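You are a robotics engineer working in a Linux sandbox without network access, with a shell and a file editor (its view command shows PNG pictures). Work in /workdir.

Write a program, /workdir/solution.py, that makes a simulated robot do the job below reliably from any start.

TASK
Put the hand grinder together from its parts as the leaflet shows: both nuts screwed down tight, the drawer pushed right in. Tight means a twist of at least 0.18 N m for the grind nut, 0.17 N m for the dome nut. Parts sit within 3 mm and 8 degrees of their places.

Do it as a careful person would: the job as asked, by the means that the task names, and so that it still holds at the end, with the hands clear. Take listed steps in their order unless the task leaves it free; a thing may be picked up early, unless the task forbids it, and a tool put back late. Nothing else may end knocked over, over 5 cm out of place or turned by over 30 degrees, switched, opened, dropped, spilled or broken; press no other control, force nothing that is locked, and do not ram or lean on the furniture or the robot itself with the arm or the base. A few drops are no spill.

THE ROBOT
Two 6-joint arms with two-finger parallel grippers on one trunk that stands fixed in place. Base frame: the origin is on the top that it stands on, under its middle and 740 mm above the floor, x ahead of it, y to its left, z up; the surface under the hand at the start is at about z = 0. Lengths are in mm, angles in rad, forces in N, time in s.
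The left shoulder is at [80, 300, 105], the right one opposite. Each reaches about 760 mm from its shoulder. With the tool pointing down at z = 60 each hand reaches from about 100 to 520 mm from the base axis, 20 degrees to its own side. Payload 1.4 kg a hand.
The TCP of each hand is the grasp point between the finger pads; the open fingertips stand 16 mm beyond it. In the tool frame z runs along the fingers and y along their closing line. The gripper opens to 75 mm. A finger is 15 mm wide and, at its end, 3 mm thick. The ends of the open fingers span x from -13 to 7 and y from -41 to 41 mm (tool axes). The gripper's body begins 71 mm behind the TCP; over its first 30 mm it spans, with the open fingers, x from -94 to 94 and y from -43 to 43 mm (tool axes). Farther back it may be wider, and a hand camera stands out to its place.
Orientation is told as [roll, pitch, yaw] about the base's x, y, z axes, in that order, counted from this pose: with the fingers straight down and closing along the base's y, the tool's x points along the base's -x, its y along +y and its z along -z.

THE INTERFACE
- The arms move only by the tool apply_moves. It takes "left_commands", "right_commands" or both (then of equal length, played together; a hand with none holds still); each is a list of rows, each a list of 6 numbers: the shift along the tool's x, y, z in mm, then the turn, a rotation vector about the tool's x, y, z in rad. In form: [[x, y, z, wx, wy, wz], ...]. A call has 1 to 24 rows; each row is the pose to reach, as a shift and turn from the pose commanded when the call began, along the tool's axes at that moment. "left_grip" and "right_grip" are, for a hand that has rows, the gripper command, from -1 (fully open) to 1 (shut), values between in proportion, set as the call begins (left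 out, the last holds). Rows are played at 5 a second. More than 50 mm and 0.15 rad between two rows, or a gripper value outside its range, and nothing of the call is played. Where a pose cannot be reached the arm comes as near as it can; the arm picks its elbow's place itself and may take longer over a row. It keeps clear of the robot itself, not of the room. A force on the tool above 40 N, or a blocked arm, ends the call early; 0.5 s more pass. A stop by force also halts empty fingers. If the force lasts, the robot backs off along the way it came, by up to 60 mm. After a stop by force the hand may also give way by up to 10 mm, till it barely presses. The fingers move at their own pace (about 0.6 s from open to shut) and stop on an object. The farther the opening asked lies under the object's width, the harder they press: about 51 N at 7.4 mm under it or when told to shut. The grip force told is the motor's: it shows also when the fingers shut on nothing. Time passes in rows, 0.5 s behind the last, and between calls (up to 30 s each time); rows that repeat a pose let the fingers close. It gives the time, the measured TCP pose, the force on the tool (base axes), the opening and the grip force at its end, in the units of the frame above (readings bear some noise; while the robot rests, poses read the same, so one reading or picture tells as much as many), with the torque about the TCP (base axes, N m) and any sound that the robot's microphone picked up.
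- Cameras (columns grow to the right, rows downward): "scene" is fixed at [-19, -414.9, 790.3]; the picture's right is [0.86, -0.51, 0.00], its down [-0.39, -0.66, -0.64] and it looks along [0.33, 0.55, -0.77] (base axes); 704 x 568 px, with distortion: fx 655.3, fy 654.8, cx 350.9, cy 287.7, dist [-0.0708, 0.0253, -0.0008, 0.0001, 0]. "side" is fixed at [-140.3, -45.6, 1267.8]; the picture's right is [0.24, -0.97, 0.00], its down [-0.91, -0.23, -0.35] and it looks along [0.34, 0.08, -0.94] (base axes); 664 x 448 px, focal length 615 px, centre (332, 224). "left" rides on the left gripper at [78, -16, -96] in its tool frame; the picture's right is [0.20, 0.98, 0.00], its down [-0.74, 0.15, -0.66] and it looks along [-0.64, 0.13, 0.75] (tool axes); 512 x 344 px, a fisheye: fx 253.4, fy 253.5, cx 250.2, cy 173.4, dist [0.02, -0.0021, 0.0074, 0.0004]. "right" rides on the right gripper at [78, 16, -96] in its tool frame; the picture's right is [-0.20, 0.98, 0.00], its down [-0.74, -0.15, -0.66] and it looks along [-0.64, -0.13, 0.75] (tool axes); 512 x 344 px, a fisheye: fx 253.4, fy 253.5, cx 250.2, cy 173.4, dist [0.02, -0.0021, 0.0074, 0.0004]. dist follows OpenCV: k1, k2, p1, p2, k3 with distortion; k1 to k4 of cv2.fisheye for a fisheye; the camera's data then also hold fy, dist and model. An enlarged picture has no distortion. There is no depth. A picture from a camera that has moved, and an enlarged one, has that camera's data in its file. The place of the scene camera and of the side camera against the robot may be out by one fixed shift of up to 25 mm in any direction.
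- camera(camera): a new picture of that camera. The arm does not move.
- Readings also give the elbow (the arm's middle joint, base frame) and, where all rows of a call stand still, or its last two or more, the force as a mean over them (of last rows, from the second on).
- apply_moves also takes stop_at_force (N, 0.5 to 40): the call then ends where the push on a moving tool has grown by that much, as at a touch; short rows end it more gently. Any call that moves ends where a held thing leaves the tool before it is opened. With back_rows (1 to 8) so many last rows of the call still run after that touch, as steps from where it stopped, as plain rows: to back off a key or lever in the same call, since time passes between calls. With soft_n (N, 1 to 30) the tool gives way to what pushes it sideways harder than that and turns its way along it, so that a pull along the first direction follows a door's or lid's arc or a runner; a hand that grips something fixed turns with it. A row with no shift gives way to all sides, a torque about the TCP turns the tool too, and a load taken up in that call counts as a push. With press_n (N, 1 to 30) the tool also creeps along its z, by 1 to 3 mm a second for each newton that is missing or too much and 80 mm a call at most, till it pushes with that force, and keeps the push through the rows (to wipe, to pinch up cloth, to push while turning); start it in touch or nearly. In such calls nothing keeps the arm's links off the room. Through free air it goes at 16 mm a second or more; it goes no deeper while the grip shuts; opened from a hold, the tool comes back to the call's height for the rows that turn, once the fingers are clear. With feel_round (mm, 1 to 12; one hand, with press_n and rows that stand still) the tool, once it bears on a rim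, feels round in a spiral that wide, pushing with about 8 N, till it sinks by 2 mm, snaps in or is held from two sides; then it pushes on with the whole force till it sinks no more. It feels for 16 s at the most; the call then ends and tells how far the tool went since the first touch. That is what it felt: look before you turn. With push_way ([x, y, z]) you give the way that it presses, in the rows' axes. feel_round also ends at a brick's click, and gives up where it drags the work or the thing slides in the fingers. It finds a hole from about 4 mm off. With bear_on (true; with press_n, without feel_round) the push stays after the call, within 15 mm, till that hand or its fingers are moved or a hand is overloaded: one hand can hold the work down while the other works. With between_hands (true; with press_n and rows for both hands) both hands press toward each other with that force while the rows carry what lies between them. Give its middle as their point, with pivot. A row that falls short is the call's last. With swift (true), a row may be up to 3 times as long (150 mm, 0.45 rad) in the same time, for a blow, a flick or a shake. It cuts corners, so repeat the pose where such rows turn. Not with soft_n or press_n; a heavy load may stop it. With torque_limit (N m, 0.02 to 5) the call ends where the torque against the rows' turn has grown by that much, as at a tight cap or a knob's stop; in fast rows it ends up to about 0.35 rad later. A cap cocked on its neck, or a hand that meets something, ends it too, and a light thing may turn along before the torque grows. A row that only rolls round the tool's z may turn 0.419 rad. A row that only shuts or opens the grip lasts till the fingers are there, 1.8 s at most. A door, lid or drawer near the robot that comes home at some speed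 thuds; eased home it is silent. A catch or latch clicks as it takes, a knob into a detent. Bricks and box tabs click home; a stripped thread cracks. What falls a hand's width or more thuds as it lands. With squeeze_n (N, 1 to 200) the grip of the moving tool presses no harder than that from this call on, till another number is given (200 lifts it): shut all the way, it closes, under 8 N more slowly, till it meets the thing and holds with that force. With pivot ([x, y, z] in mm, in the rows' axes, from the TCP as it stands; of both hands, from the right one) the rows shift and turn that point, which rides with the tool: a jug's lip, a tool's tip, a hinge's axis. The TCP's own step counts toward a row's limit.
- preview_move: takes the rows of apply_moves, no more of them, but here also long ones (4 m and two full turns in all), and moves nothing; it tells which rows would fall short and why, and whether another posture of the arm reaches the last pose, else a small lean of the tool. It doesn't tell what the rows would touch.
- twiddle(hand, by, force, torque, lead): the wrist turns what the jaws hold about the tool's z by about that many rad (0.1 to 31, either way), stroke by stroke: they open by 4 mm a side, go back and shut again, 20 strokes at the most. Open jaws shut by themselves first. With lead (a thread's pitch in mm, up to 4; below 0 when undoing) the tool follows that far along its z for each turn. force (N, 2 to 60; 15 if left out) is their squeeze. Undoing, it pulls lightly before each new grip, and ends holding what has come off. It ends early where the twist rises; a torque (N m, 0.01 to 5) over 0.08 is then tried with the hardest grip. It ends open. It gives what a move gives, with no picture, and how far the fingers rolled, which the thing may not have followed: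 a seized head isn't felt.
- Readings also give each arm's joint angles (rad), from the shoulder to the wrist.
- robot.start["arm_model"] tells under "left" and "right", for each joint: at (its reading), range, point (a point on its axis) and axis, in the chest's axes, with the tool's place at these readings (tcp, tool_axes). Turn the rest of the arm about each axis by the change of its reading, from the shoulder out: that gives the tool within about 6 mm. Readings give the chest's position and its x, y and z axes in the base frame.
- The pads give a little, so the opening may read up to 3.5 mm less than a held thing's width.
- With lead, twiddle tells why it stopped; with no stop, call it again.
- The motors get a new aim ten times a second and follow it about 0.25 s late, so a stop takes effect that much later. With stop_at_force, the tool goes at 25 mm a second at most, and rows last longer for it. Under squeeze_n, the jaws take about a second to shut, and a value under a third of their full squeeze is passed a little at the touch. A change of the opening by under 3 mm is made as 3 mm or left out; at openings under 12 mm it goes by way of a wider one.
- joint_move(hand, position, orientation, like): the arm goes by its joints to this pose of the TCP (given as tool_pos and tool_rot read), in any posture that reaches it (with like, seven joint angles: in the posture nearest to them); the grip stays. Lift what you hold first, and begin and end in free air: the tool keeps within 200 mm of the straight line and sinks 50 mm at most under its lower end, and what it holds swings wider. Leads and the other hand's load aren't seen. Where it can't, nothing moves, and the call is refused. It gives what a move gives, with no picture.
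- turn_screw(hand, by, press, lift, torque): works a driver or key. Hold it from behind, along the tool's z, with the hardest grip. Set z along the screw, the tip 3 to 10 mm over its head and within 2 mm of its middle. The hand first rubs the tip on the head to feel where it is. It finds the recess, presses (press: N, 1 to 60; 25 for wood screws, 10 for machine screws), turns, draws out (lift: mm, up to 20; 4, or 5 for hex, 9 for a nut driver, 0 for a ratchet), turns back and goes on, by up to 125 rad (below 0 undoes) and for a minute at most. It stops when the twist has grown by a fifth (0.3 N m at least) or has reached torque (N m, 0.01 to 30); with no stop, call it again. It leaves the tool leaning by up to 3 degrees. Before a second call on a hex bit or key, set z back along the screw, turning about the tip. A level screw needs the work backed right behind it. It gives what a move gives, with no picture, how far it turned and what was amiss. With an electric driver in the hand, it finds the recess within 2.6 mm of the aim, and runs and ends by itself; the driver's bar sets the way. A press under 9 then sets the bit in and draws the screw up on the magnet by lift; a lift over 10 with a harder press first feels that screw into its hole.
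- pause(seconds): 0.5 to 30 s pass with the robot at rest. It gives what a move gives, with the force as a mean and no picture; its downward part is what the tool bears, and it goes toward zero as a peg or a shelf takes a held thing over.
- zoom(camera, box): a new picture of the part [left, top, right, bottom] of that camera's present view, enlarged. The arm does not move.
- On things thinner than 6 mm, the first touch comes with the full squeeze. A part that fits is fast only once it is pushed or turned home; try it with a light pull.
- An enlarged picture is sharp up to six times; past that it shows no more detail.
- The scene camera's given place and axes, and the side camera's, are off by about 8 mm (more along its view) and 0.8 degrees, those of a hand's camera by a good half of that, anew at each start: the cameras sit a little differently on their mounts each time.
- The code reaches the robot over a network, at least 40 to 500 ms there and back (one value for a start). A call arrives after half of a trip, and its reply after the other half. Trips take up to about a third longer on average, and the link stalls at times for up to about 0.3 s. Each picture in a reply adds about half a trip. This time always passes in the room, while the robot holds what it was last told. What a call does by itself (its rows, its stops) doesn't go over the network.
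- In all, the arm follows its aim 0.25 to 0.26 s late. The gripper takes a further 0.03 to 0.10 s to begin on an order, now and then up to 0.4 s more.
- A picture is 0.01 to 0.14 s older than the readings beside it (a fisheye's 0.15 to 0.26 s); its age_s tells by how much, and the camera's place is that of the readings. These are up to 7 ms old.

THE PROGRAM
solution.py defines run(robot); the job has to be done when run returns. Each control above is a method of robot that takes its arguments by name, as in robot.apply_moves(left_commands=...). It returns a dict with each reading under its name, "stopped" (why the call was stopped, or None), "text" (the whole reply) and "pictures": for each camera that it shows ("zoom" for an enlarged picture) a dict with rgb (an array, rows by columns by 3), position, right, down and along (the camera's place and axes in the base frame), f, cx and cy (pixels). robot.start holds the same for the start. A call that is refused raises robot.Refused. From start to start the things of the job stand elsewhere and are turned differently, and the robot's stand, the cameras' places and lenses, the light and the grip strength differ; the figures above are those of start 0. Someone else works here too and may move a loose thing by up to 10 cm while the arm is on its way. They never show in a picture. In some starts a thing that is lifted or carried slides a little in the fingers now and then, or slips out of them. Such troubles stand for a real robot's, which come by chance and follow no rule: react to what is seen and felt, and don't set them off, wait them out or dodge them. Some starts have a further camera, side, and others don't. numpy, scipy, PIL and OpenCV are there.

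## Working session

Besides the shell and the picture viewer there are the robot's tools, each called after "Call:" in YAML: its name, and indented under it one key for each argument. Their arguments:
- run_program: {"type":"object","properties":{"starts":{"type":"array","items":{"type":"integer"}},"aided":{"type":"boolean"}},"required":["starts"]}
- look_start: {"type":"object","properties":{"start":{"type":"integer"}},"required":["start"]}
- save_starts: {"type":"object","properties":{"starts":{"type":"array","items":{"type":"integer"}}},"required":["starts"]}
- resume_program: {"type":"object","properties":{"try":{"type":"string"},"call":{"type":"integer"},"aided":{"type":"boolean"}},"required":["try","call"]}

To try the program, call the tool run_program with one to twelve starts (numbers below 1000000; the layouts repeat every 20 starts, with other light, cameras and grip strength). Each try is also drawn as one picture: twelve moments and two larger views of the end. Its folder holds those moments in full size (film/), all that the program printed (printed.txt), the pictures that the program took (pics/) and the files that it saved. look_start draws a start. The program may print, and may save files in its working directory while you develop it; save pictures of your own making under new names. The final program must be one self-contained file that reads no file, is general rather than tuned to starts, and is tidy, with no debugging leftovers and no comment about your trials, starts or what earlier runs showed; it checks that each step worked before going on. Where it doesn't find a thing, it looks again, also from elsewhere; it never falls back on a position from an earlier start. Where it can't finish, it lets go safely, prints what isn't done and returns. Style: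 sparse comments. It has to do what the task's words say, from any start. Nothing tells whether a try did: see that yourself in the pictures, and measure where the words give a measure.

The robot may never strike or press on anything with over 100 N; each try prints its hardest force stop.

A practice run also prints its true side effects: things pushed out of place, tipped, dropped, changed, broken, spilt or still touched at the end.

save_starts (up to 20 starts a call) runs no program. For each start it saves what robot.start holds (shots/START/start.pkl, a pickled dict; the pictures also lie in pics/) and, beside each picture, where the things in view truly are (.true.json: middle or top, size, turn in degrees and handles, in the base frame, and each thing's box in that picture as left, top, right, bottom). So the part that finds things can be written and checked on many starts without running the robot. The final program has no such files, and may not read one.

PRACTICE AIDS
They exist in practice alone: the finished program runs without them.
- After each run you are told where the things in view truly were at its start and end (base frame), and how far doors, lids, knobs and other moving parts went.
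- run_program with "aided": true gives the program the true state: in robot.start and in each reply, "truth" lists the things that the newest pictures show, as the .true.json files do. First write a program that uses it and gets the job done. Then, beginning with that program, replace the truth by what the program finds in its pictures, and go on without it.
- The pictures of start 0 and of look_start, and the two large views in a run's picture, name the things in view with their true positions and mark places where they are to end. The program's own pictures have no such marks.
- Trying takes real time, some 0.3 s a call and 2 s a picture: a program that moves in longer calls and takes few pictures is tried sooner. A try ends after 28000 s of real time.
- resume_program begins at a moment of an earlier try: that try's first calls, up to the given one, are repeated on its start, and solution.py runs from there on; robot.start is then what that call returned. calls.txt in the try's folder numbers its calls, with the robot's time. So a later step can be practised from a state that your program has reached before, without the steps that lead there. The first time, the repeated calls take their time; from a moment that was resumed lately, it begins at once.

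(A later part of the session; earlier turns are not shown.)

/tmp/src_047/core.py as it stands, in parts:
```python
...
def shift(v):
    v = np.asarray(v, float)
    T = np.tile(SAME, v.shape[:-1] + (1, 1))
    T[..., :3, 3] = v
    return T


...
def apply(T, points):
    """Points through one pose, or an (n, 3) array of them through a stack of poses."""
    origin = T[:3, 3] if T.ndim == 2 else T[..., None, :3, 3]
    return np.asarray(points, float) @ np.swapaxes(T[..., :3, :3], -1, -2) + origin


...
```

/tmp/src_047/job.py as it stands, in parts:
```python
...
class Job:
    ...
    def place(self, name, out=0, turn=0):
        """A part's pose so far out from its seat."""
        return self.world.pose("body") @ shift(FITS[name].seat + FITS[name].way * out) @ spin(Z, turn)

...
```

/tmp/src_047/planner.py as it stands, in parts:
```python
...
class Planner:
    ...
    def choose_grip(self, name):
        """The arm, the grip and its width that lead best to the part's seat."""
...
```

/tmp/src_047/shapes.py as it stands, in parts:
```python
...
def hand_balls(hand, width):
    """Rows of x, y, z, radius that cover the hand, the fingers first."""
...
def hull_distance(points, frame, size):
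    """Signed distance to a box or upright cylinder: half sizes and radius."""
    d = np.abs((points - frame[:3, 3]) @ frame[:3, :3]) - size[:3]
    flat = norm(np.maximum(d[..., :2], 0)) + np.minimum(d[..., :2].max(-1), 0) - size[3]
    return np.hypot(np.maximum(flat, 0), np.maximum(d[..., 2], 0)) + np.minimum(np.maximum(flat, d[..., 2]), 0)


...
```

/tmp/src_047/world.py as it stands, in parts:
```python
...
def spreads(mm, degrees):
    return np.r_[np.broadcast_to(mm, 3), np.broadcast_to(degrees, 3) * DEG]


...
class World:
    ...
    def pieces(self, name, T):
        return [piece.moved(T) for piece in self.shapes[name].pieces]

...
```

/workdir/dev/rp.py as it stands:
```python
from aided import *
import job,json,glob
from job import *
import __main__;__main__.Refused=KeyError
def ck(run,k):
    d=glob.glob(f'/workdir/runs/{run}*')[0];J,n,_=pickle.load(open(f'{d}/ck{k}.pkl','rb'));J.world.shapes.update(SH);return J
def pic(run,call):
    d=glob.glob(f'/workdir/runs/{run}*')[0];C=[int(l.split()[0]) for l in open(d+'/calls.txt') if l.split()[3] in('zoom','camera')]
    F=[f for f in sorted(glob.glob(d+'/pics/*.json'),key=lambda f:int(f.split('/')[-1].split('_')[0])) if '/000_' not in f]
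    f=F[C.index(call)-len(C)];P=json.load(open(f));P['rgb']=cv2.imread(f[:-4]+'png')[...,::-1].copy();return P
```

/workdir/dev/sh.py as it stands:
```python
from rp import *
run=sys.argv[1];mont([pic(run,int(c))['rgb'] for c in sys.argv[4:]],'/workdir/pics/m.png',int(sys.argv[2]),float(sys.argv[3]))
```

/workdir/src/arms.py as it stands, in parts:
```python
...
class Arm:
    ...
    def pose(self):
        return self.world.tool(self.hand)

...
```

View /workdir/pics/m.png

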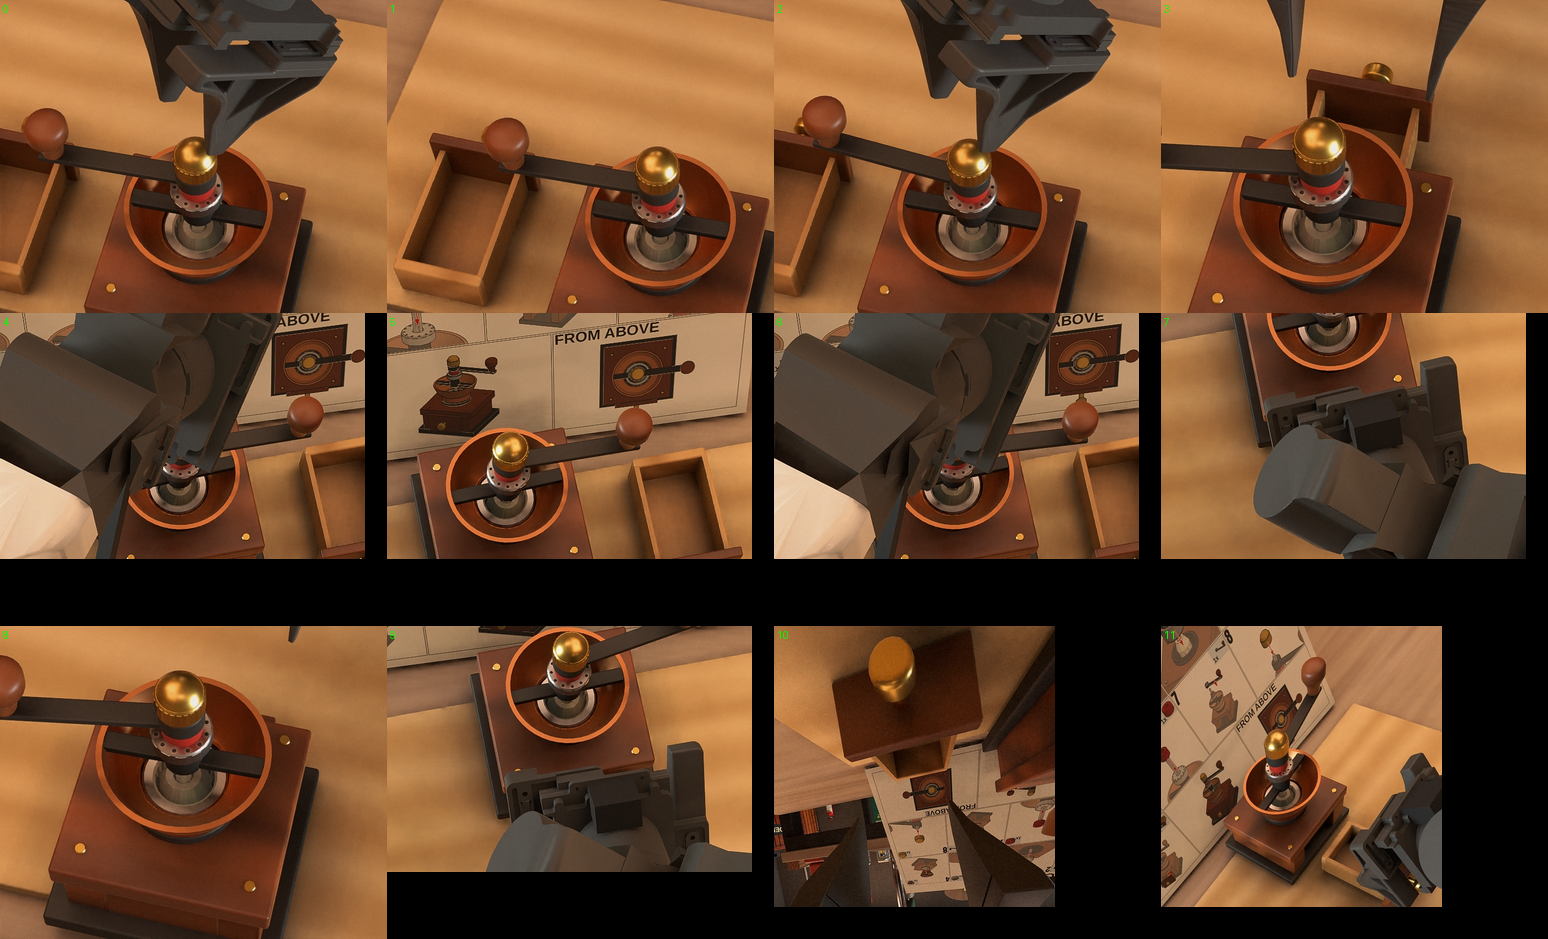

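```bash
cd /workdir && cat src/shapes.py
```

```text
from core import *

# ---------------------------------------------------------------- shapes


class Piece:
    """A simple solid: a grid of surface points, an inside test and a hull (frame, half sizes, radius)."""

    def moved(self, T):
        twin = copy.copy(self)
        twin.back, twin.grid, twin.hull = self.back @ inv(T), apply(T, self.grid), (T @ self.hull[0], self.hull[1])
        return twin


class Turned(Piece):
    """A solid of revolution from its (radius, height) outline."""

    def __init__(self, outline, frame=SAME):
        outline = np.array(outline, float)
        self.back, self.low = inv(frame), outline[:, 1].min() - 1
        cells = np.round((outline - [0, self.low]) * 4).astype(np.int32)
        raster = np.zeros((cells[:, 1].max() + 6, cells[:, 0].max() + 6), np.uint8)
        self.raster = cv2.erode(cv2.fillPoly(raster, [cells], 1), np.ones((3, 3), np.uint8))
        around = np.arange(48) * 2 * np.pi / 48
        r, z = outline.T[:, :, None]
        self.grid = apply(frame, np.dstack([r * np.cos(around), r * np.sin(around), z + 0 * around]))
        self.hull = frame @ shift(Z * (z.max() + z.min()) / 2), np.array([0, 0, np.ptp(z) / 2, r.max()])

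    def holds(self, points):
        p = apply(self.back, points)
        col = np.minimum(norm(p[..., :2]) * 4 + .5, self.raster.shape[1] - 1).astype(int)
        row = np.clip((p[..., 2] - self.low) * 4 + .5, 0, self.raster.shape[0] - 1).astype(int)
        return self.raster[row, col] > 0


class Loft(Piece):
    """A solid through rectangles (x0, x1, y0, y1, z) of rising z."""

    def __init__(self, rows, frame=SAME):
        self.rows, self.back = np.array(rows, float), inv(frame)
        grid = self.rows[:, [[1, 3, 4], [0, 3, 4], [0, 2, 4], [1, 2, 4]]]
        self.grid = apply(frame, np.vstack([0 * grid[:1] + grid[0].mean(0), grid, 0 * grid[:1] + grid[-1].mean(0)]))
        low, high = grid.min((0, 1)), grid.max((0, 1))
        self.hull = frame @ shift((low + high) / 2), np.r_[(high - low) / 2, 0]

    def holds(self, points):
        x, y, z = np.moveaxis(apply(self.back, points), -1, 0)
        levels = self.rows[:, 4]
        x0, x1, y0, y1 = (np.interp(z, levels, side) if np.ptp(side) else side[0] for side in self.rows.T[:4])
        return (x > x0 + .3) & (x < x1 - .3) & (y > y0 + .3) & (y < y1 - .3) & (z > levels[0] + .3) & (z < levels[-1] - .3)


def block(x0, x1, y0, y1, z0, z1, frame=SAME):
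    return Loft([(x0, x1, y0, y1, z0), (x0, x1, y0, y1, z1)], frame)


def tube(bore, radius, z0, z1, inner=.8, outer=.8):
    return Turned([(bore + inner, z0), (radius - outer, z0), (radius, z0 + outer), (radius, z1 - outer),
                   (radius - outer, z1), (bore + inner, z1), (bore, z1 - inner), (bore, z0 + inner)])


def grid_edges(v):
    """Rows of start, end and the normals of the two faces that meet there."""
    beside, above = np.roll(v, -1, 1), np.roll(v, -1, 0)
    normal = unit(np.cross(np.roll(above, -1, 1) - v, above - beside))
    rings = np.dstack([v, beside, normal, np.roll(normal, 1, 0)])
    sides = np.dstack([v, above, normal, np.roll(normal, 1, 1)])
    e = np.vstack([rings.reshape(-1, 12), sides.reshape(-1, 12)])
    bent = np.abs(e[:, 6:9] - e[:, 9:]).max(1) > 1e-4
    return e[bent & (norm(e[:, :3] - e[:, 3:6]) > .05) & (norm(e[:, 6:9]) > .5) & (norm(e[:, 9:]) > .5)]


class Shape:
    def __init__(self, pieces):
        self.pieces = pieces
        edges = np.vstack([grid_edges(piece.grid) for piece in pieces])
        count = np.ceil(norm(edges[:, 3:6] - edges[:, :3]) / 5).astype(int)
        index = np.concatenate([np.arange(n) for n in count])[:, None]
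        edges = np.repeat(edges, count, 0)
        self.span = (edges[:, 3:6] - edges[:, :3]) / np.repeat(count, count)[:, None]
        self.start = edges[:, :3] + index * self.span
        self.faces = edges[:, 6:].reshape(-1, 2, 3)
        self.sharp = self.faces.prod(1).sum(1) < .8
        self.middle = (self.start.min(0) + self.start.max(0)) / 2
        self.radius = norm(self.start - self.middle).max()


def screened(pieces, points, eye):
    """Which points lie behind any of the pieces, seen from the eye."""
    hidden = np.zeros(len(points), bool)
    if not len(points):
        return hidden
    ray, frames, sizes = unit(eye - points), *(np.array(column) for column in zip(*(piece.hull for piece in pieces)))
    half = (sizes[:, :3] + sizes[:, 3:] * [1, 1, 0])[:, None]
    p, d = (points - frames[:, None, :3, 3]) @ frames[:, :3, :3], ray @ frames[:, :3, :3] + 1e-9
    a, b = (-half - p) / d, (half - p) / d
    near, far = np.maximum(np.minimum(a, b).max(2), .6), np.minimum(np.maximum(a, b).min(2), norm(eye - points))
    for k in np.flatnonzero((near < far).any(1)):
        i = np.flatnonzero((near[k] < far[k]) & ~hidden)
        depth = near[k, i, None] + (far - near)[k, i, None] * np.linspace(.01, .99, 20)
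        hidden[i] = pieces[k].holds(points[i, None] + ray[i, None] * depth[..., None]).any(1)
    return hidden


SHAFT_TOP = 166
BOARD = np.array([250, 140, 10])
BODY = [
    block(-63, 63, -56, 63, 3, 14), block(-52, -30.3, -52, 52, 13.9, 50.1), block(30.3, 52, -52, 52, 13.9, 50.1),
    block(-52, 52, 42, 52, 13.9, 50.1), block(-56.7, 56.7, -52, 56.7, 50, 63.5), block(-40, 40, -40, 40, 0, 4),
    Turned([(22.5, 63.4), (29, 63.4), (29, 70.5), (27.8, 71.7), (23.7, 71.7), (22.5, 70.5)]),
    Turned([(0, 60), (3.9, 60), (3.9, SHAFT_TOP - 1), (2.9, SHAFT_TOP), (0, SHAFT_TOP)]),
    *(Turned([(0, 62.5), (3, 62.5), (3, 64.1), (0, 64.6)], shift((x, y, 0))) for x in (-44, 44) for y in (-42.3, 42.3))]
DRAWER_FRONT = block(-36, 36, -7.2, 0, 0, 40.3)
PIECES = {
    "body": BODY,
    "cone burr": [Turned([(5.27, 0), (14.2, 0), (14.4, 10.2), (9.1, 22), (5.27, 22), (4.27, 21), (4.27, 1)])],
    "ring burr": [tube(15.1, 21.75, 0, 20, 1.2, 1.1)],
    "hopper": [
        Turned([(23.7, 0), (28.3, 0), (28.3, 12.1), (32.1, 15.5), (43.6, 37.8), (43.6, 38.2), (40.5, 38.2), (23.7, 15.5)]),
        block(-40, 40, -4.83, 4.83, 32.45, 36.65), tube(5.3, 10, 30.6, 52, .7, .9)],
    "grind nut": [tube(4.27, 14.8, 0, 10, .85, .85)],
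    "lock ring": [tube(4.33, 10, 0, 10)],
    "crank": [
        tube(4.07, 11.4, 0, 11.8, .6), block(9, 91.5, -5.8, 5.8, .57, 3.3),
        Turned([(0, 3), (5, 3), (6.8, 12), (11.56, 21.7), (11.9, 28.5), (10.8, 32.1), (5, 35.5), (0, 36)], shift(X * 84))],
    "dome nut": [Turned([
        (5, 0), (11.1, 0), (11.85, .8), (11.85, 12.3),
        *((11.2 * np.cos(a), 11.7 + 8.3 * np.sin(a)) for a in np.linspace(0, np.pi / 2, 8)), (0, 13), (4.2, 13), (4.2, .8)])],
    "drawer": [
        block(-29.1, -25.6, 0, 88.4, 0, 32.9), block(25.6, 29.1, 0, 88.4, 0, 32.9), block(-29.1, 29.1, 84.9, 88.4, 0, 32.9),
        block(-29.1, 29.1, 0, 88.4, 0, 4), DRAWER_FRONT,
        Turned([(0, 0), (4, 0), (4, 11.8), (8.7, 12.9), (8.7, 19.9), (7.7, 21), (0, 21)], shift((0, -7.2, 21.5)) @ spin(X, np.pi / 2))],
    "board": [block(-BOARD[0], BOARD[0], -BOARD[1], BOARD[1], 0, BOARD[2])],
    "leaflet": [block(-210, 210, 0, 3, 0, 297, spin(X, -.47))],
}
PARTS = list(PIECES)[:-2]
TRUNK = Turned([(0, 0), (55, 0), (55, 60), (30, 60), (30, 500), (0, 500)])
TURRET = Turned([(0, 0), (46, 0), (46, 140), (0, 140)])
# a finger's cross-sections: x0, x1, inner and outer face beyond the opening, z
FINGER = np.array([(-62, 7.8, 3.2, 28, -63), (-59.8, 7.6, 3.2, 22.7, -47.3), (-28, 7.3, .8, 7.45, -10.6), (-4.6, 7, 0, 2.8, 16)])


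def finger_pieces(width, sections=FINGER):
    return [Loft([(x0, x1, *sorted(side * (width / 2 + np.array(faces))), z) for x0, x1, *faces, z in sections]) for side in (-1, 1)]


def arm_pieces(hand, frames, width):
    tool, aside = frames[6], -16 * SIDES[hand]
    return [piece.moved(tool) for piece in finger_pieces(width)] + [
        block(-94, 15, -60, 60, -101, -70, tool), block(-80, -8, -38, 38, -166, -100, tool),
        block(-38, 38, -45, 45, -74, 38, frames[4]), block(-35, 35, -38, 38, -245, 35, frames[3]),
        block(-35, 100, -45, 45, -290, -200, frames[3]), block(-42, 42, -42, 42, -300, 0, frames[2]),
        TURRET.moved(frames[0]), block(-38, 38, -102, 102, 0, 12, frames[0]),
        block(15, 100, aside - 22, aside + 22, -120, -78, tool)]


def hand_balls(hand, width):
    """Rows of x, y, z, radius that cover the hand, the fingers first."""
    balls = []
    for z, count in ((14.6, 2), (6, 3), (-10, 3), (-29, 3), (-47, 3), (-60, 3)):
        x0, x1, inner, outer = (np.interp(z, FINGER[:, 4], column) for column in FINGER.T[:4])
        r = (outer - inner) / 2
        balls += [(x, side * (width / 2 + inner + r), z, r) for x in np.linspace(x0 + r, x1 - r, count) for side in (-1, 1)]
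    balls += [(x, y, -88, 19) for x in (-77, -52, -27, -2) for y in (-42, -14, 14, 42)]
    balls += [(x, -.2 * x * SIDES[hand], -100, r) for x, r in ((25, 16), (50, 16), (80, 26))]
    return np.array(balls + [(-44, 0, -130, 42), (-44, 0, -166, 42)])


def hull_distance(points, frame, size):
    """Signed distance to a box or upright cylinder: half sizes and radius."""
    d = np.abs((points - frame[:3, 3]) @ frame[:3, :3]) - size[:3]
    flat = norm(np.maximum(d[..., :2], 0)) + np.minimum(d[..., :2].max(-1), 0) - size[3]
    return np.hypot(np.maximum(flat, 0), np.maximum(d[..., 2], 0)) + np.minimum(np.maximum(flat, d[..., 2]), 0)


def rod_distance(points, a, b):
    along = (b - a)[..., None, :]
    p = points - a[..., None, :]
    return norm(p - along * np.clip((p * along).sum(-1) / (along**2).sum(-1), 0, 1)[..., None])
```

```bash
cd /workdir && cat src/world.py
```

```text
from vision import *

# ---------------------------------------------------------------- what is known

DEG = np.pi / 180
FOUND = .42
LEVEL = np.array([1, 1, 0, 0, 0, 1])


class Trouble(Exception):
    """A step could not be done."""


def spreads(mm, degrees):
    return np.r_[np.broadcast_to(mm, 3), np.broadcast_to(degrees, 3) * DEG]


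def twist(step, centre=np.zeros(3)):
    return nudge(SAME, centre, step)


class World:
    """The places of things and the errors of arms and cameras, kept in one Kalman filter."""

    WANDER = spreads(1, .25)
    surprise, log = 0., []  # dev

    def scores(self):  # dev
        text, self.log[:] = "<" + " ".join(self.log[-16:]) + ">", []  # dev
        return text  # dev

    def __init__(self, robot):
        self.robot, self.lenses = robot, robot.start["pictures"]
        self.state, self.doubt, self.slots = np.zeros(0), np.zeros((0, 0)), {}
        self.shapes = {name: Shape(pieces) for name, pieces in PIECES.items()}
        self.anchors, self.holders, self.joints, self.widths, self.mounts = {}, {}, {}, {}, {}
        for name, picture in self.lenses.items():
            self.mounts[name] = camera_pose(picture)
        for hand in SIDES:
            self.mounts[hand] = inv(read_tool(robot.start, hand)) @ self.mounts[hand]
        self.reset_errors()
        self.note(robot.start)

    def reset_errors(self):
        for name in self.lenses:
            self.reset((name, "camera"), spreads(3, .5) if name in SIDES else spreads(18, .7))
        for hand in SIDES:
            self.reset((hand, "joints"), np.array([1, 1, 1.2, 2.8, 1.6, 1.6]) * DEG)
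            self.reset((hand, "base"), spreads([9, 6, 6], [.5, 1, .1]))
            self.reset((hand, "tool"), spreads(2, .3))
            self.reset((hand, "wander"), self.WANDER)

    def reset(self, key, spread):
        if key not in self.slots:
            self.slots[key] = np.arange(6) + len(self.state)
            self.state, self.doubt = np.pad(self.state, (0, 6)), np.pad(self.doubt, (0, 6))
        i = self.slots[key]
        self.state[i] = self.doubt[i] = self.doubt[:, i] = 0
        self.doubt[i, i] = spread**2

    def loosen(self, key, spread):
        self.doubt[self.slots[key], self.slots[key]] += spread**2

    def loosen_along(self, key, step):
        self.doubt[np.ix_(self.slots[key], self.slots[key])] += np.outer(step, step)

    def value(self, key):
        return self.state[self.slots[key]]

    def put(self, name, T, spread, holder=None):
        self.anchors[name], self.holders[name] = inv(self.carrier(holder)) @ T, holder
        self.reset(name, spread)

    def forget(self, name):
        self.anchors.pop(name, None)

    def note(self, reply):
        self.reply = reply
        for hand in SIDES:
            self.widths[hand] = reply[hand + "_width"]
            self.note_tool(hand, read_tool(reply, hand))

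    def note_tool(self, hand, reading):
        """A hand's unexplained error is forgotten as it moves."""
        q = solve_joints(hand, reading)
        if np.isnan(q).any():
            raise Trouble(f"the {hand} arm is stretched out")
        kept = np.exp(-max(norm(q - self.joints.get(hand, q)) - .004, 0) / .6)
        i = self.slots[hand, "wander"]
        self.state[i] *= kept
        self.doubt[i] *= kept
        self.doubt[:, i] *= kept
        self.loosen((hand, "wander"), self.WANDER * np.sqrt(1 - kept**2))
        self.joints[hand] = q

    def arm_errors(self, hand):
        return twist(self.value((hand, "base")), arm_base(hand)), twist(self.value((hand, "tool")) + self.value((hand, "wander")))

    def frames(self, hand, q):
        base, tool = self.arm_errors(hand)
        frames = [base @ frame for frame in link_frames(hand, q + self.value((hand, "joints")))]
        return frames[:-1] + [frames[-1] @ tool]

    def joints_for(self, hand, T):
        base, tool = self.arm_errors(hand)
        return solve_joints(hand, inv(base) @ T @ inv(tool)) - self.value((hand, "joints"))

    def tool(self, hand):
        return self.frames(hand, self.joints[hand])[-1]

    def camera(self, name):
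        T = self.mounts[name] @ twist(self.value((name, "camera")))
        return self.tool(name) @ T if name in SIDES else T

    def carrier(self, holder):
        return self.tool(holder) if holder in SIDES else self.pose(holder) if holder else SAME

    def pose(self, name):
        T = self.carrier(self.holders[name]) @ self.anchors[name]
        return nudge(T, apply(T, self.shapes[name].middle), self.value(name))

    def middle(self, name):
        return apply(self.pose(name), self.shapes[name].middle)

    def pieces(self, name, T):
        return [piece.moved(T) for piece in self.shapes[name].pieces]

    def solids(self, without=()):
        """All that stands about, by name, as pieces in the base frame."""
        found = {hand: arm_pieces(hand, self.frames(hand, self.joints[hand]), self.widths[hand]) for hand in SIDES}
        found.update({name: self.pieces(name, self.pose(name)) for name in self.anchors}, trunk=[TRUNK])
        return {name: pieces for name, pieces in found.items() if name not in without}

    def screen(self, camera, without=()):
        """A test of which points the camera cannot see."""
        solids = self.solids({"board", *without})
        if camera in solids:
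            solids[camera].pop()
        if "fingers" in without:
            del solids[self.holders["fingers"]][:2]
        pieces = sum(solids.values(), [])
        return lambda points, eye: screened(pieces, points, eye)

    def picture(self, camera, target=None, reach=None):
        """A new picture, enlarged on a target if one is given; None if that is out of view."""
        if target is None:
            picture = self.robot.camera(camera=camera)["pictures"][camera]
        else:
            lens, c = self.lenses[camera], apply(inv(self.camera(camera)), target)
            size, uv = np.array(lens["rgb"].shape[1::-1]), to_pixels(lens, c)
            half = max(lens["f"] * np.arctan(1.15 * reach / norm(c)), size[1] / 10)
            box = np.clip([uv - half, uv + half], 0, size).astype(int)
            if c[2] < 0 or (box[1] - box[0]).min() < half:
                return None
            picture = self.robot.zoom(camera=camera, box=box.ravel().tolist())["pictures"]["zoom"]
        if camera in SIDES:
            self.note_tool(camera, camera_pose(picture) @ inv(self.mounts[camera]))
        return picture

    def sensitivity(self, viewer, name):
        """How a thing seems to move, from a camera or another thing, with each entry of the state."""
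        frame = self.camera if viewer in self.mounts else self.pose
        T, middle, placed = self.pose(name), self.shapes[name].middle, frame(viewer)
        J = np.zeros((6, len(self.state)))
        for key, slot in self.slots.items():
            if key in (name, viewer, self.holders[name]) or key[0] in (viewer, self.holders[name]):
                for i in slot:
                    self.state[i] += 1e-4
                    J[:, i] = step_between(T, placed @ inv(frame(viewer)) @ self.pose(name), middle) / 1e-4
                    self.state[i] -= 1e-4
        return J

    def leeway(self, viewer, name):
        J = self.sensitivity(viewer, name)
        return J @ self.doubt @ J.T

    def uncertainty(self, name, viewer):
        return np.sqrt(np.linalg.eigvalsh(self.leeway(viewer, name)[:3, :3])[-1])

    def absorb(self, J, news, noise):
        gain = self.doubt @ J.T @ np.linalg.inv(J @ self.doubt @ J.T + noise)
        self.state += gain @ news
        self.doubt -= gain @ J @ self.doubt
        self.doubt = (self.doubt + self.doubt.T) / 2

    def update(self, camera, name, T, information, focus, breadth, whole):
        """Take in that a camera saw a thing, or a part of it, at T. False if that is not to be believed."""
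        J, shape = self.sensitivity(camera, name), self.shapes[name]
        sight = focus - self.camera(camera)[:3, 3]
        noise = np.diag(spreads(.1 + norm(sight) / 2000, .1 + 12 / shape.radius) ** 2)
        noise[:3, :3] += np.outer(sight, sight) * (.004 + .15 / breadth) ** 2
        noise += np.linalg.inv(information + np.diag(spreads(100, 300) ** -2))
        news = step_between(self.pose(name), T, shape.middle)

        def surprise():
            return news @ np.linalg.solve(J @ self.doubt @ J.T + noise, news)

        self.surprise = surprise()  # dev
        self.log[-1] += "!%d" % self.surprise * bool(self.surprise > 15)  # dev
        if surprise() > 30:
            if name in PARTS and whole and camera in SIDES and self.holders[name] in (None, "body", camera):
                self.loosen(name, np.abs(news) * (LEVEL if name == "body" else 1))
            elif name in ("body", "board"):
                self.loosen((camera, "wander" if camera in SIDES else "camera"), spreads(norm(news[:3]) / 2, .3))
        if surprise() > 40:
            say("rejected", camera, name, news, self.surprise)
            return False
        self.absorb(J, news, noise)
        return True

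    def beyond_board(self, points):
        return (np.abs(apply(inv(self.pose("board")), points)[..., :2]) - BOARD[:2]).max(-1)

    def drop(self, name, T, margin=-2):
        """How far a thing at T is above the board or the table."""
        points = apply(T, self.shapes[name].start)
        return (points[:, 2] - BOARD[2] * (self.beyond_board(points) < margin)).min()

    def laid(self, name, T):
        return shift(-Z * self.drop(name, T)) @ T

    def rest(self, name):
        """Take in that a thing lies on something, and lies flat, as far as it seems to."""
        T, slot = self.pose(name), self.slots[name]
        turn = np.cross(T[:3, 2], Z * np.sign(T[2, 2]))
        flat = norm(turn) < min(7 * DEG, 3.5 / self.shapes[name].radius + 2 * DEG)
        level = nudge(T, self.middle(name), np.r_[0, 0, 0, turn * flat])
        near, far = sorted((self.drop(name, level, margin) for margin in (-8, 5)), key=abs)
        slack = 3 * np.sqrt(self.doubt[slot[2], slot[2]]) + 1
        rows = np.flatnonzero([0, 0, abs(near) < slack and (abs(far - near) < 1 or abs(far) > slack), flat, flat])
        noise = np.diag(spreads(.4 if flat else 1.5, .2)[rows] ** 2)
        self.absorb(np.eye(len(self.state))[slot[rows]], np.r_[0, 0, -near, turn][rows], noise)

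    def measure(self, camera, picture, name, focus=None, reach=None, least=FOUND):
        """Fit a thing near where it is expected and take the result in. Gives the fit's score."""
        if picture is None:
            return 0.
        shape, prior, leeway = self.shapes[name], self.pose(name), self.leeway(camera, name)
        placed, screen = self.camera(camera), self.screen(camera, [name])
        span = 3 * np.sqrt(np.linalg.eigvalsh(leeway[:3, :3])[-1]) + 2
        doubt = 3 * leeway + np.diag(spreads(1, 1) ** 2)
        focus, reach, whole = apply(prior, shape.middle) if focus is None else focus, reach or shape.radius, focus is None
        view = View(picture, placed, focus, reach + span, 160, screen)
        vague = min(reach, shape.radius) * np.sqrt(np.trace(leeway[3:, 3:])) * view.scale > 1.5
        steps = [np.zeros(6), *np.random.default_rng(0).multivariate_normal(np.zeros(6), 2 * leeway, 30 * vague)]
        guesses = sorted((view.match(shape, nudge(prior, self.middle(name), step), span) for step in steps), key=first)
        T = max((view.fit(shape, T, prior, doubt, (3, 1.5)) for _, T in guesses[-4:]), key=first)[1]
        size = int(np.clip(2.2 * reach * picture["f"] / norm(focus - placed[:3, 3]), 120, 240 + 2 * reach))
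        view = View(picture, placed, apply(T @ inv(prior), focus), 1.1 * reach + 1, min(size, 440), screen)
        score, T, information = view.fit(shape, T, prior, doubt)
        trace(camera, name, view, shape, T, score)
        self.log.append(name[0] + "%02d" % (100 * score))  # dev
        if score < least:
            return score
        breadth = np.sqrt(2 * np.linalg.eigvalsh(np.cov(view.samples(shape, T)[1].T))[0] + 1) / view.scale
        return score * self.update(camera, name, T, information, focus, breadth, whole)

    def look(self, camera, name, least=FOUND):
        """Measure a thing in a picture of its own."""
        picture = self.picture(camera, self.middle(name), self.shapes[name].radius + 3 * self.uncertainty(name, camera) + 3)
        return self.measure(camera, picture, name, least=least)

    def measure_fingers(self, camera, picture, hand):
        """Tie a camera to the fingers that its picture shows."""
        self.shapes["fingers"] = shape = Shape(finger_pieces(self.widths[hand], FINGER[1:]))
        shape.span[shape.start[:, 2] < -46] = 0
        self.put("fingers", self.tool(hand), spreads(.1, .05) if camera == hand else spreads(.5, 1), hand)
        score = self.measure(camera, picture, "fingers")
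        self.forget("fingers")
        return score
```

```bash
cd /workdir && cat src/survey.py
```

```text
from arms import *

# ---------------------------------------------------------------- finding things

LARGE = ("body", "hopper", "drawer", "crank")
# the small parts' colours beside the board's: log of red to green, and of blue to green
TINTS = {"ring burr": (-.11, .19), "cone burr": (-.11, .16), "grind nut": (-.14, .24), "dome nut": (.06, -.36), "lock ring": (.72, .14)}
TWO_FACED = ("ring burr", "grind nut", "lock ring")
MIDDLE = np.array([330., 50, 10])
SURE = .58
BONUS = {"grind nut": .15, "ring burr": .1}


def circle(count):
    return np.arange(count) * 2 * np.pi / count


def attitudes(name):
    """The ways in which a thing may lie."""
    if name in TINTS:
        tilts = {0: 1, 22: 6, 45: 10, 68: 12, 90: 12, 112: 12, 145: 8, 180: 1}
        return [spin(Z, a) @ spin(Y, tilt * DEG) for tilt, count in tilts.items() for a in circle(count) if tilt <= 90 or name not in TWO_FACED]
    if name == "crank":
        return [spin(Z, a) @ spin(X, roll * DEG) for roll in (0, 76, -76) for a in circle(30)]
    return list(spin(Z, circle(36)[:18 if name == "hopper" else 36]))


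def turned_over(shape, T):
    return T @ shift(shape.middle) @ spin(X, np.pi) @ shift(-shape.middle)


def chroma(pixels):
    r, g, b = np.log(np.mean(pixels, 0) + 8)
    return np.array([r - g, b - g])


def dotted(view, T):
    """Whether the grind nut's ring of dots shows on the top of a part at T."""
    uv = view.project(apply(T, spin(Z, circle(96))[:, :3, 0] * 12.2 + 10 * Z)).astype(np.float32)
    waves = np.abs(np.fft.rfft(cv2.remap(view.tone.mean(2), uv[None], None, cv2.INTER_LINEAR)[0])) / 48
    return waves[12] > .03 + 1.5 * np.median(waves[8:17])


class Survey:
    def __init__(self, world, arms):
        self.world, self.arms = world, arms
        self.overviews, self.white, self.misses = {}, {}, []

    def overview(self, camera):
        """A whole picture, with the camera's error taken out by means of what is known already."""
        world = self.world
        self.overviews[camera] = picture = world.picture(camera)
        if camera in SIDES and world.widths[camera] > 72:
            world.measure_fingers(camera, picture, camera)
        if "board" not in world.anchors:
            self.find_board(camera)
        if "board" in world.anchors and world.measure(camera, picture, "board") > FOUND:
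            grid = np.array([(x, y, 1) for x in np.linspace(-.9, .9, 15) for y in np.linspace(-.9, .9, 9)]) * BOARD
            points, placed = apply(world.pose("board"), grid), world.camera(camera)
            rgb, valid = resample(picture, apply(inv(placed), points).reshape(15, 9, 3))
            clear = valid.ravel() & ~world.screen(camera)(points, placed[:3, 3])
            self.white[camera] = chroma([np.median(rgb.reshape(-1, 3)[clear], 0)])
        else:
            del self.overviews[camera]

    def view(self, camera, spot, reach, size, picture=None, name=None):
        return View(picture or self.overviews[camera], self.world.camera(camera), spot, reach, size, self.world.screen(camera, [name]))

    def find_board(self, camera):
        shape, view = self.world.shapes["board"], self.view(camera, MIDDLE, 480, 200)
        places = itertools.product((-60, 0, 60), (-120, -40, 40, 120), circle(90)[:45])
        guesses = [view.match(shape, shift(MIDDLE + [x, y, -10]) @ spin(Z, yaw), 70) for x, y, yaw in places]
        fits = [view.fit(shape, T, T, np.diag(spreads(30, 4) ** 2)) for _, T in sorted(guesses, key=first)[-8:]]
        score, T, _ = max(fits, key=first)
        if score > .55:
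            away = heading(T[:3, 0]) + np.pi * (T[:2, 1] @ T[:2, 3] < 0)
            self.world.put("board", shift(T[:3, 3] * [1, 1, 0]) @ spin(Z, away), spreads([40, 40, .1], [.01, .01, 4]))

    def find_leaflet(self):
        """It stands somewhere along the board's far side."""
        world, shape, board = self.world, self.world.shapes["leaflet"], self.world.pose("board")
        world.forget("leaflet")
        views = [self.view(camera, apply(board, (0, 240, 100)), 450, 220) for camera in self.overviews]
        best = board @ shift(Y * 185)
        for across, out, turn in ((range(-200, 201, 16), range(-36, 37, 12), range(-9, 10, 3)), (range(-12, 13, 4), range(-8, 9, 4), range(-2, 3))):
            poses = (best @ shift((x, y, 0)) @ spin(Z, yaw * DEG) for x, y, yaw in itertools.product(across, out, turn))
            best = max(poses, key=lambda T: sum(view.match(shape, T, 0)[0] for view in views))
        world.put("leaflet", best, spreads(1, 1), "board")

    def spots(self):
        """Places round the board where a picture shows something compact that is not known yet, the clearest first."""
        world, found = self.world, []
        grid = np.dstack([*np.meshgrid(np.arange(-480, 480, 2.), np.arange(-380, 300, 2.)), np.full((340, 480), 18)])
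        points = apply(world.pose("board"), grid)
        along, behind, _ = np.moveaxis(apply(inv(world.pose("leaflet")), points), -1, 0)
        table = (points[..., 0] > 0) & ((np.abs(along) > 210) | (behind < 15))
        for camera, picture in self.overviews.items():
            placed = world.camera(camera)
            rgb, valid = resample(picture, apply(inv(placed), points))
            eye = placed[:3, 3]
            ground = eye + (points[2::4, 2::4].reshape(-1, 3) - eye) * (eye[2] - 1) / (eye[2] - 18)
            hidden = cv2.resize(world.screen(camera)(ground, eye).reshape(85, 120).astype(np.float32), (480, 340))
            clear = cv2.erode((valid & (hidden < .3)).astype(np.uint8), np.ones((3, 3)))
            gx, gy = np.gradient(cv2.GaussianBlur(tones(rgb), (0, 0), 1), axis=(0, 1))
            a, b, c = (cv2.GaussianBlur((u * v).sum(2) * clear, (0, 0), 4) for u, v in ((gx, gx), (gx, gy), (gy, gy)))
            busy = np.sqrt(np.maximum(a + c - np.hypot(a - c, 2 * b), 0))
            peaks = (busy == cv2.dilate(busy, np.ones((17, 17)))) & (busy > .07) & table
            for spot, strength, colour in zip(points[peaks], busy[peaks], cv2.blur(rgb, (9, 9))[peaks]):
                if chroma([colour])[0] - self.white[camera][0] > -.35:
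                    found.append((strength * (1 if camera in SIDES else .4), camera, spot))
        return [(camera, spot) for _, camera, spot in sorted(found, key=first, reverse=True)]

    def guesses(self, name, view, spot, span):
        shape = self.world.shapes[name]
        poses = (self.world.laid(name, shift(spot - apply(R, shape.middle)) @ R) for R in attitudes(name))
        return [view.match(shape, T, span) for T in poses]

    def recognise(self, name, camera, picture, spot, span=15):
        """How well, and in which pose, a thing fits a close picture."""
        shape, fits = self.world.shapes[name], []
        view = self.view(camera, spot, shape.radius + span + 3, 170, picture, name)
        doubt = np.diag(spreads([8, 8, 4], [10, 10, .1] if name in TINTS else [.5, .5, 6] if name == "body" else [5, 5, 6]) ** 2)
        guesses = self.guesses(name, view, spot, span)
        for _, T in sorted(guesses, key=first)[-8:] + guesses[:1] * (name in TINTS):
            T = view.fit(shape, T, self.world.laid(name, T), doubt, (2.5, 1.2))[1]
            close = self.view(camera, apply(T, shape.middle), 1.2 * shape.radius, int(90 + 2.5 * shape.radius), picture, name)
            score, T, _ = close.fit(shape, T, self.world.laid(name, T), doubt, (2.5, 1.2))
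            score, outline = score * min(1, 1.6 * close.exposure(shape, T)), close.samples(shape, T)[1]
            if name in TINTS and len(outline):
                inside = cv2.fillConvexPoly(np.zeros(close.valid.shape, np.uint8), cv2.convexHull(outline.astype(np.int32)), 1)
                score -= max(norm(chroma(close.rgb[inside > 0]) - self.white[camera] - TINTS[name]) - .2, 0)
            if name == "grind nut":
                T = T if T[:3, 2] @ (close.eye - T[:3, 3]) > 0 else turned_over(shape, T)
                score, T = (score, T) if dotted(close, T) else (score - .2, turned_over(shape, T))
            propped = .5 < T[2, 2] < .985 and abs(self.world.beyond_board(apply(T, shape.middle))) > shape.radius + 5
            fits.append((score + .03 * (T[2, 2] > .985) - .1 * propped + BONUS.get(name, 0), name, T, camera, picture))
        return max(fits, key=first)

    def weigh(self, score, name, T, camera, picture):
        """Mark a find down if other cameras don't bear it out, or if that place has proved empty before."""
        world, shape, others = self.world, self.world.shapes[name], []
        spot = apply(T, shape.middle)
        score -= .12 * sum(norm(spot - place) < 25 for place in self.misses)
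        for other in sorted(self.overviews.keys() - {camera}):
            if score > FOUND and max(others, default=0) < SURE and self.view(other, spot, 80, 20).exposure(shape, T) > .8:
                others.append(self.recognise(name, other, world.picture(other, spot, shape.radius + 15), spot)[0] + .12)
        say("weigh", name, camera, score, np.array(others), spot)
        return min(score, max(others, default=score)), name, T, camera, picture

    def accept(self, name, T, camera, picture):
        if name == "body":
            T = shift([*T[:2, 3], BOARD[2]]) @ spin(Z, heading(T[:3, 0]))
        self.world.put(name, T, spreads([8, 8, .2], [.1, .1, 3]) if name == "body" else spreads([8, 8, 5], 6))
        self.world.rest(name)
        self.world.measure(camera, picture, name)
        for other in sorted(self.overviews.keys() - {camera}) if name == "body" else ():
            if other not in SIDES:
                self.world.loosen((other, "camera"), spreads(12, .3))
            self.world.look(other, name)
        self.world.rest(name)
        say("found", name, camera, self.world.middle(name), slant(self.world.pose(name)[:3, 2]) / DEG)

    def find_large(self, name, least):
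        world, shape, rough, tried = self.world, self.world.shapes[name], [], []
        for camera, spot in self.spots()[:50]:
            spot = spot + Z * (shape.middle[2] - 8)
            view = self.view(camera, spot, 1.6 * shape.radius, int(70 + shape.radius))
            score, T = max(self.guesses(name, view, spot, .6 * shape.radius), key=first)
            sight = apply(T, shape.middle) - view.eye
            rough.append((score, camera, view.eye + sight * (spot - view.eye)[2] / sight[2]))
        best = (0,)
        for _, camera, spot in sorted(rough, key=first, reverse=True):
            if len(tried) < 5 and best[0] < .7 and not any(camera == c and norm(spot - p) < 12 for c, p in tried):
                tried.append((camera, spot))
                picture = world.picture(camera, spot, shape.radius + 15) or self.overviews[camera]
                best = max(best, self.weigh(*self.recognise(name, camera, picture, spot)), key=first)
        if best[0] > least:
            self.accept(*best[1:])

    def find_small(self, least):
        world, tried, unsure = self.world, [], []
        for camera, spot in self.spots():
            missing = [name for name in TINTS if name not in world.anchors]
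            taken = [world.middle(name) for name in TINTS if name not in missing] + [p for c, p in tried if c == camera]
            if missing and len(tried) < 10 + 3 * len(missing) and all(norm(spot - p) > 22 for p in taken):
                tried.append((camera, spot))
                picture = world.picture(camera, spot, 36) or self.overviews[camera]
                best = self.weigh(*max((self.recognise(name, camera, picture, spot) for name in missing), key=first))
                if best[0] > SURE:
                    self.accept(*best[1:])
                else:
                    unsure.append(best)
        for score, name, T, *sight in sorted(unsure, key=first, reverse=True):
            apart = all(norm(T[:3, 3] - world.middle(other)) > 22 for other in TINTS if other in world.anchors)
            if score > least and name not in world.anchors and apart:
                self.accept(name, T, *sight)

    def park(self, lookout):
        for arm in self.arms:
            with contextlib.suppress(Trouble):
                arm.park(lookout)

    def search(self, *names):
        """Look, from several places if need be, till these things are known."""
        world = self.world
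        for lookout, least in enumerate(np.linspace(.55, .47, len(LOOKOUTS))):
            if all(name in world.anchors for name in names):
                break
            self.park(lookout)
            self.overviews = {}
            for camera in sorted(world.lenses):
                self.overview(camera)
            for name in LARGE:
                if name not in world.anchors:
                    self.find_large(name, least)
            self.find_small(least)
        return all(name in world.anchors for name in names)

    def orient(self, cameras):
        """Find the board and the leaflet afresh."""
        self.world.reset_errors()
        self.world.forget("leaflet")
        self.world.forget("board")
        self.overviews = {}
        for camera in cameras:
            self.overview(camera)
        if self.overviews:
            self.find_leaflet()
        return bool(self.overviews)

    def begin(self):
        """Raise the arms, first the one that is farther from the leaflet, and find everything."""
        fixed, raised = sorted(self.world.lenses.keys() - SIDES.keys()), []
        far_side = self.world.pose("board")[:3, 1] if self.orient(fixed) else X
        for arm in sorted(self.arms, key=lambda arm: arm.pose[:3, 3] @ far_side):
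            arm.withdraw()
            arm.park()
            raised.append(arm.hand)
            if not self.orient(raised):
                self.orient(fixed)
        for lookout in range(1, len(LOOKOUTS)):
            if not self.overviews:
                self.park(lookout)
                self.orient(raised + fixed)
        if not self.overviews:
            raise Trouble("the parts board was not found")
        self.search(*PARTS)
        return True

    def inspect(self, name, camera):
        """Look closely at a loose thing. If it is not there, it is forgotten."""
        world, shape = self.world, self.world.shapes[name]
        picture = world.picture(camera, world.middle(name), shape.radius + 20) or world.picture(camera)
        score, _, T, *_ = self.recognise(name, camera, picture, world.middle(name), 20)
        alike = world.pose(name)[:3, 2] @ T[:3, 2] > .97 and (name in (*TINTS, "hopper") or world.pose(name)[:3, 0] @ T[:3, 0] > .97)
        least = max(score - BONUS.get(name, 0) - (.2 if alike else .06), FOUND)
        world.loosen(name, spreads(2, 3))
        kept = world.measure(camera, picture, name, least=least)
        say("inspect", name, score, kept, alike, world.surprise)
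        if score > .5 and kept < least:
            self.accept(name, T, camera, picture)
        elif kept > FOUND:
            world.rest(name)
        else:
            self.misses.append(world.middle(name))
            world.forget(name)
        return name in world.anchors

    def find_body_again(self):
        """Search for the body, with all that is on it."""
        world, bare = self.world, self.world.shapes["body"]
        self.park(0)
        on = {name: inv(world.pose("body")) @ world.pose(name) for name in world.anchors if world.holders[name] == "body"}
        world.shapes["body"] = Shape(sum((world.pieces(*item) for item in on.items()), BODY))
        world.shapes["body"].middle = bare.middle
        for name in ("body", *on):
            world.forget(name)
        found = self.search("body")
        world.shapes["body"] = bare
        if not found:
            raise Trouble("the body was not found")
        for name, T in on.items():
            world.put(name, world.pose("body") @ T, spreads(1, 2), "body")
```

```bash
cd /workdir/dev && cat > t20.py <<'E'
from rp import *
J=ck('048_start111',9);w=J.world
w.put('dome nut',J.place('dome nut'),spreads(1,1),'body');w.put('crank',J.place('crank',0,-2*DEG),spreads(1,1),'body')
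arm,grip,width=J.planner.choose_grip('drawer')
for h in (0,14,45):
    T=shift(Z*h)@w.pose('drawer')@grip;b=hand_balls(arm.hand,75);P=apply(T,b[:,:3])
    d=np.array([hull_distance(P,*p.hull)-b[:,3] for p in w.pieces('crank',w.pose('crank'))])
    k,i=np.unravel_index(d.argmin(),d.shape);print(h,d.min(),k,b[i],'knob in tool',apply(inv(T)@w.pose('crank'),(84,0,26)))
E
python3 t20.py
```

```text
grip drawer right 1.93 1.09 1.93 phi 50.0 tilt 49.96 58.2
0 13.20324814823298 2 [-77.  42. -88.  19.] knob in tool [-120.62   54.64  -69.44]
14 13.215619935977465 2 [-77.  42. -88.  19.] knob in tool [-109.9    54.63  -60.43]
45 7.068548897233253 2 [-49.84  50.38 -47.     9.7 ] knob in tool [-86.17  54.62 -40.48]
```

```bash
cd /workdir/dev && python3 sh.py 047_start111 4 0.8 466 519 521 544; ls ../runs/047_start111/film
```

```text
00_0s.png
01_36s.png
02_82s.png
03_147s.png
04_210s.png
05_294s.png
06_414s.png
07_578s.png
08_764s.png
09_949s.png
10_1114s.png
11_1264s.png
```

View /workdir/pics/m.png

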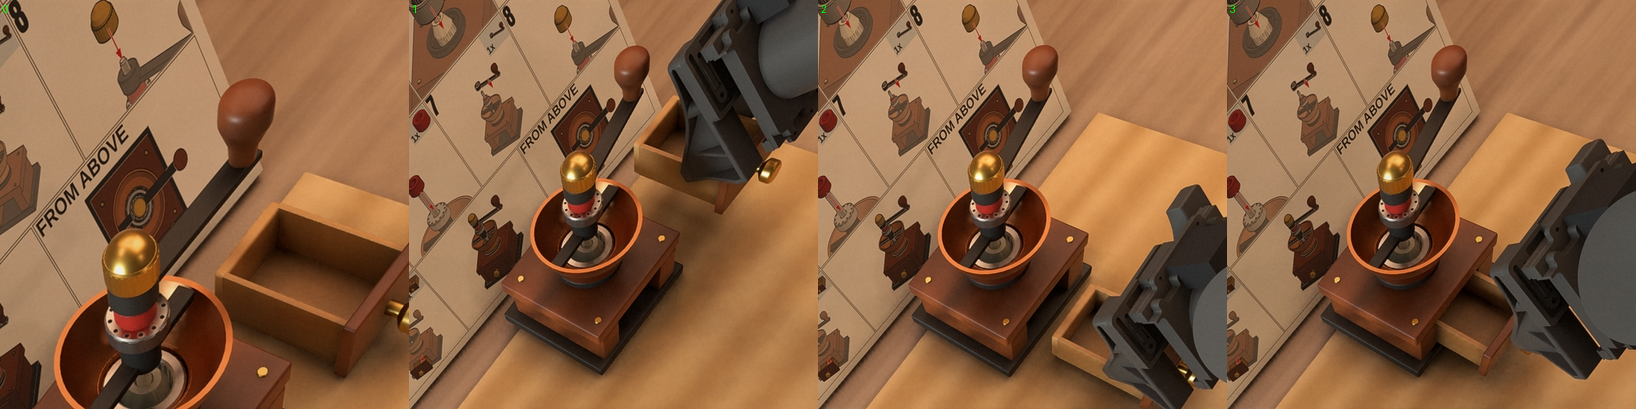

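```bash
cd /workdir/dev && python3 sh.py 047_start105 5 0.55 544 565 587 608 629 650 672 694 716 738 541 562 584 605 626 647 669 691 713 735
```

```text
(no output)
```

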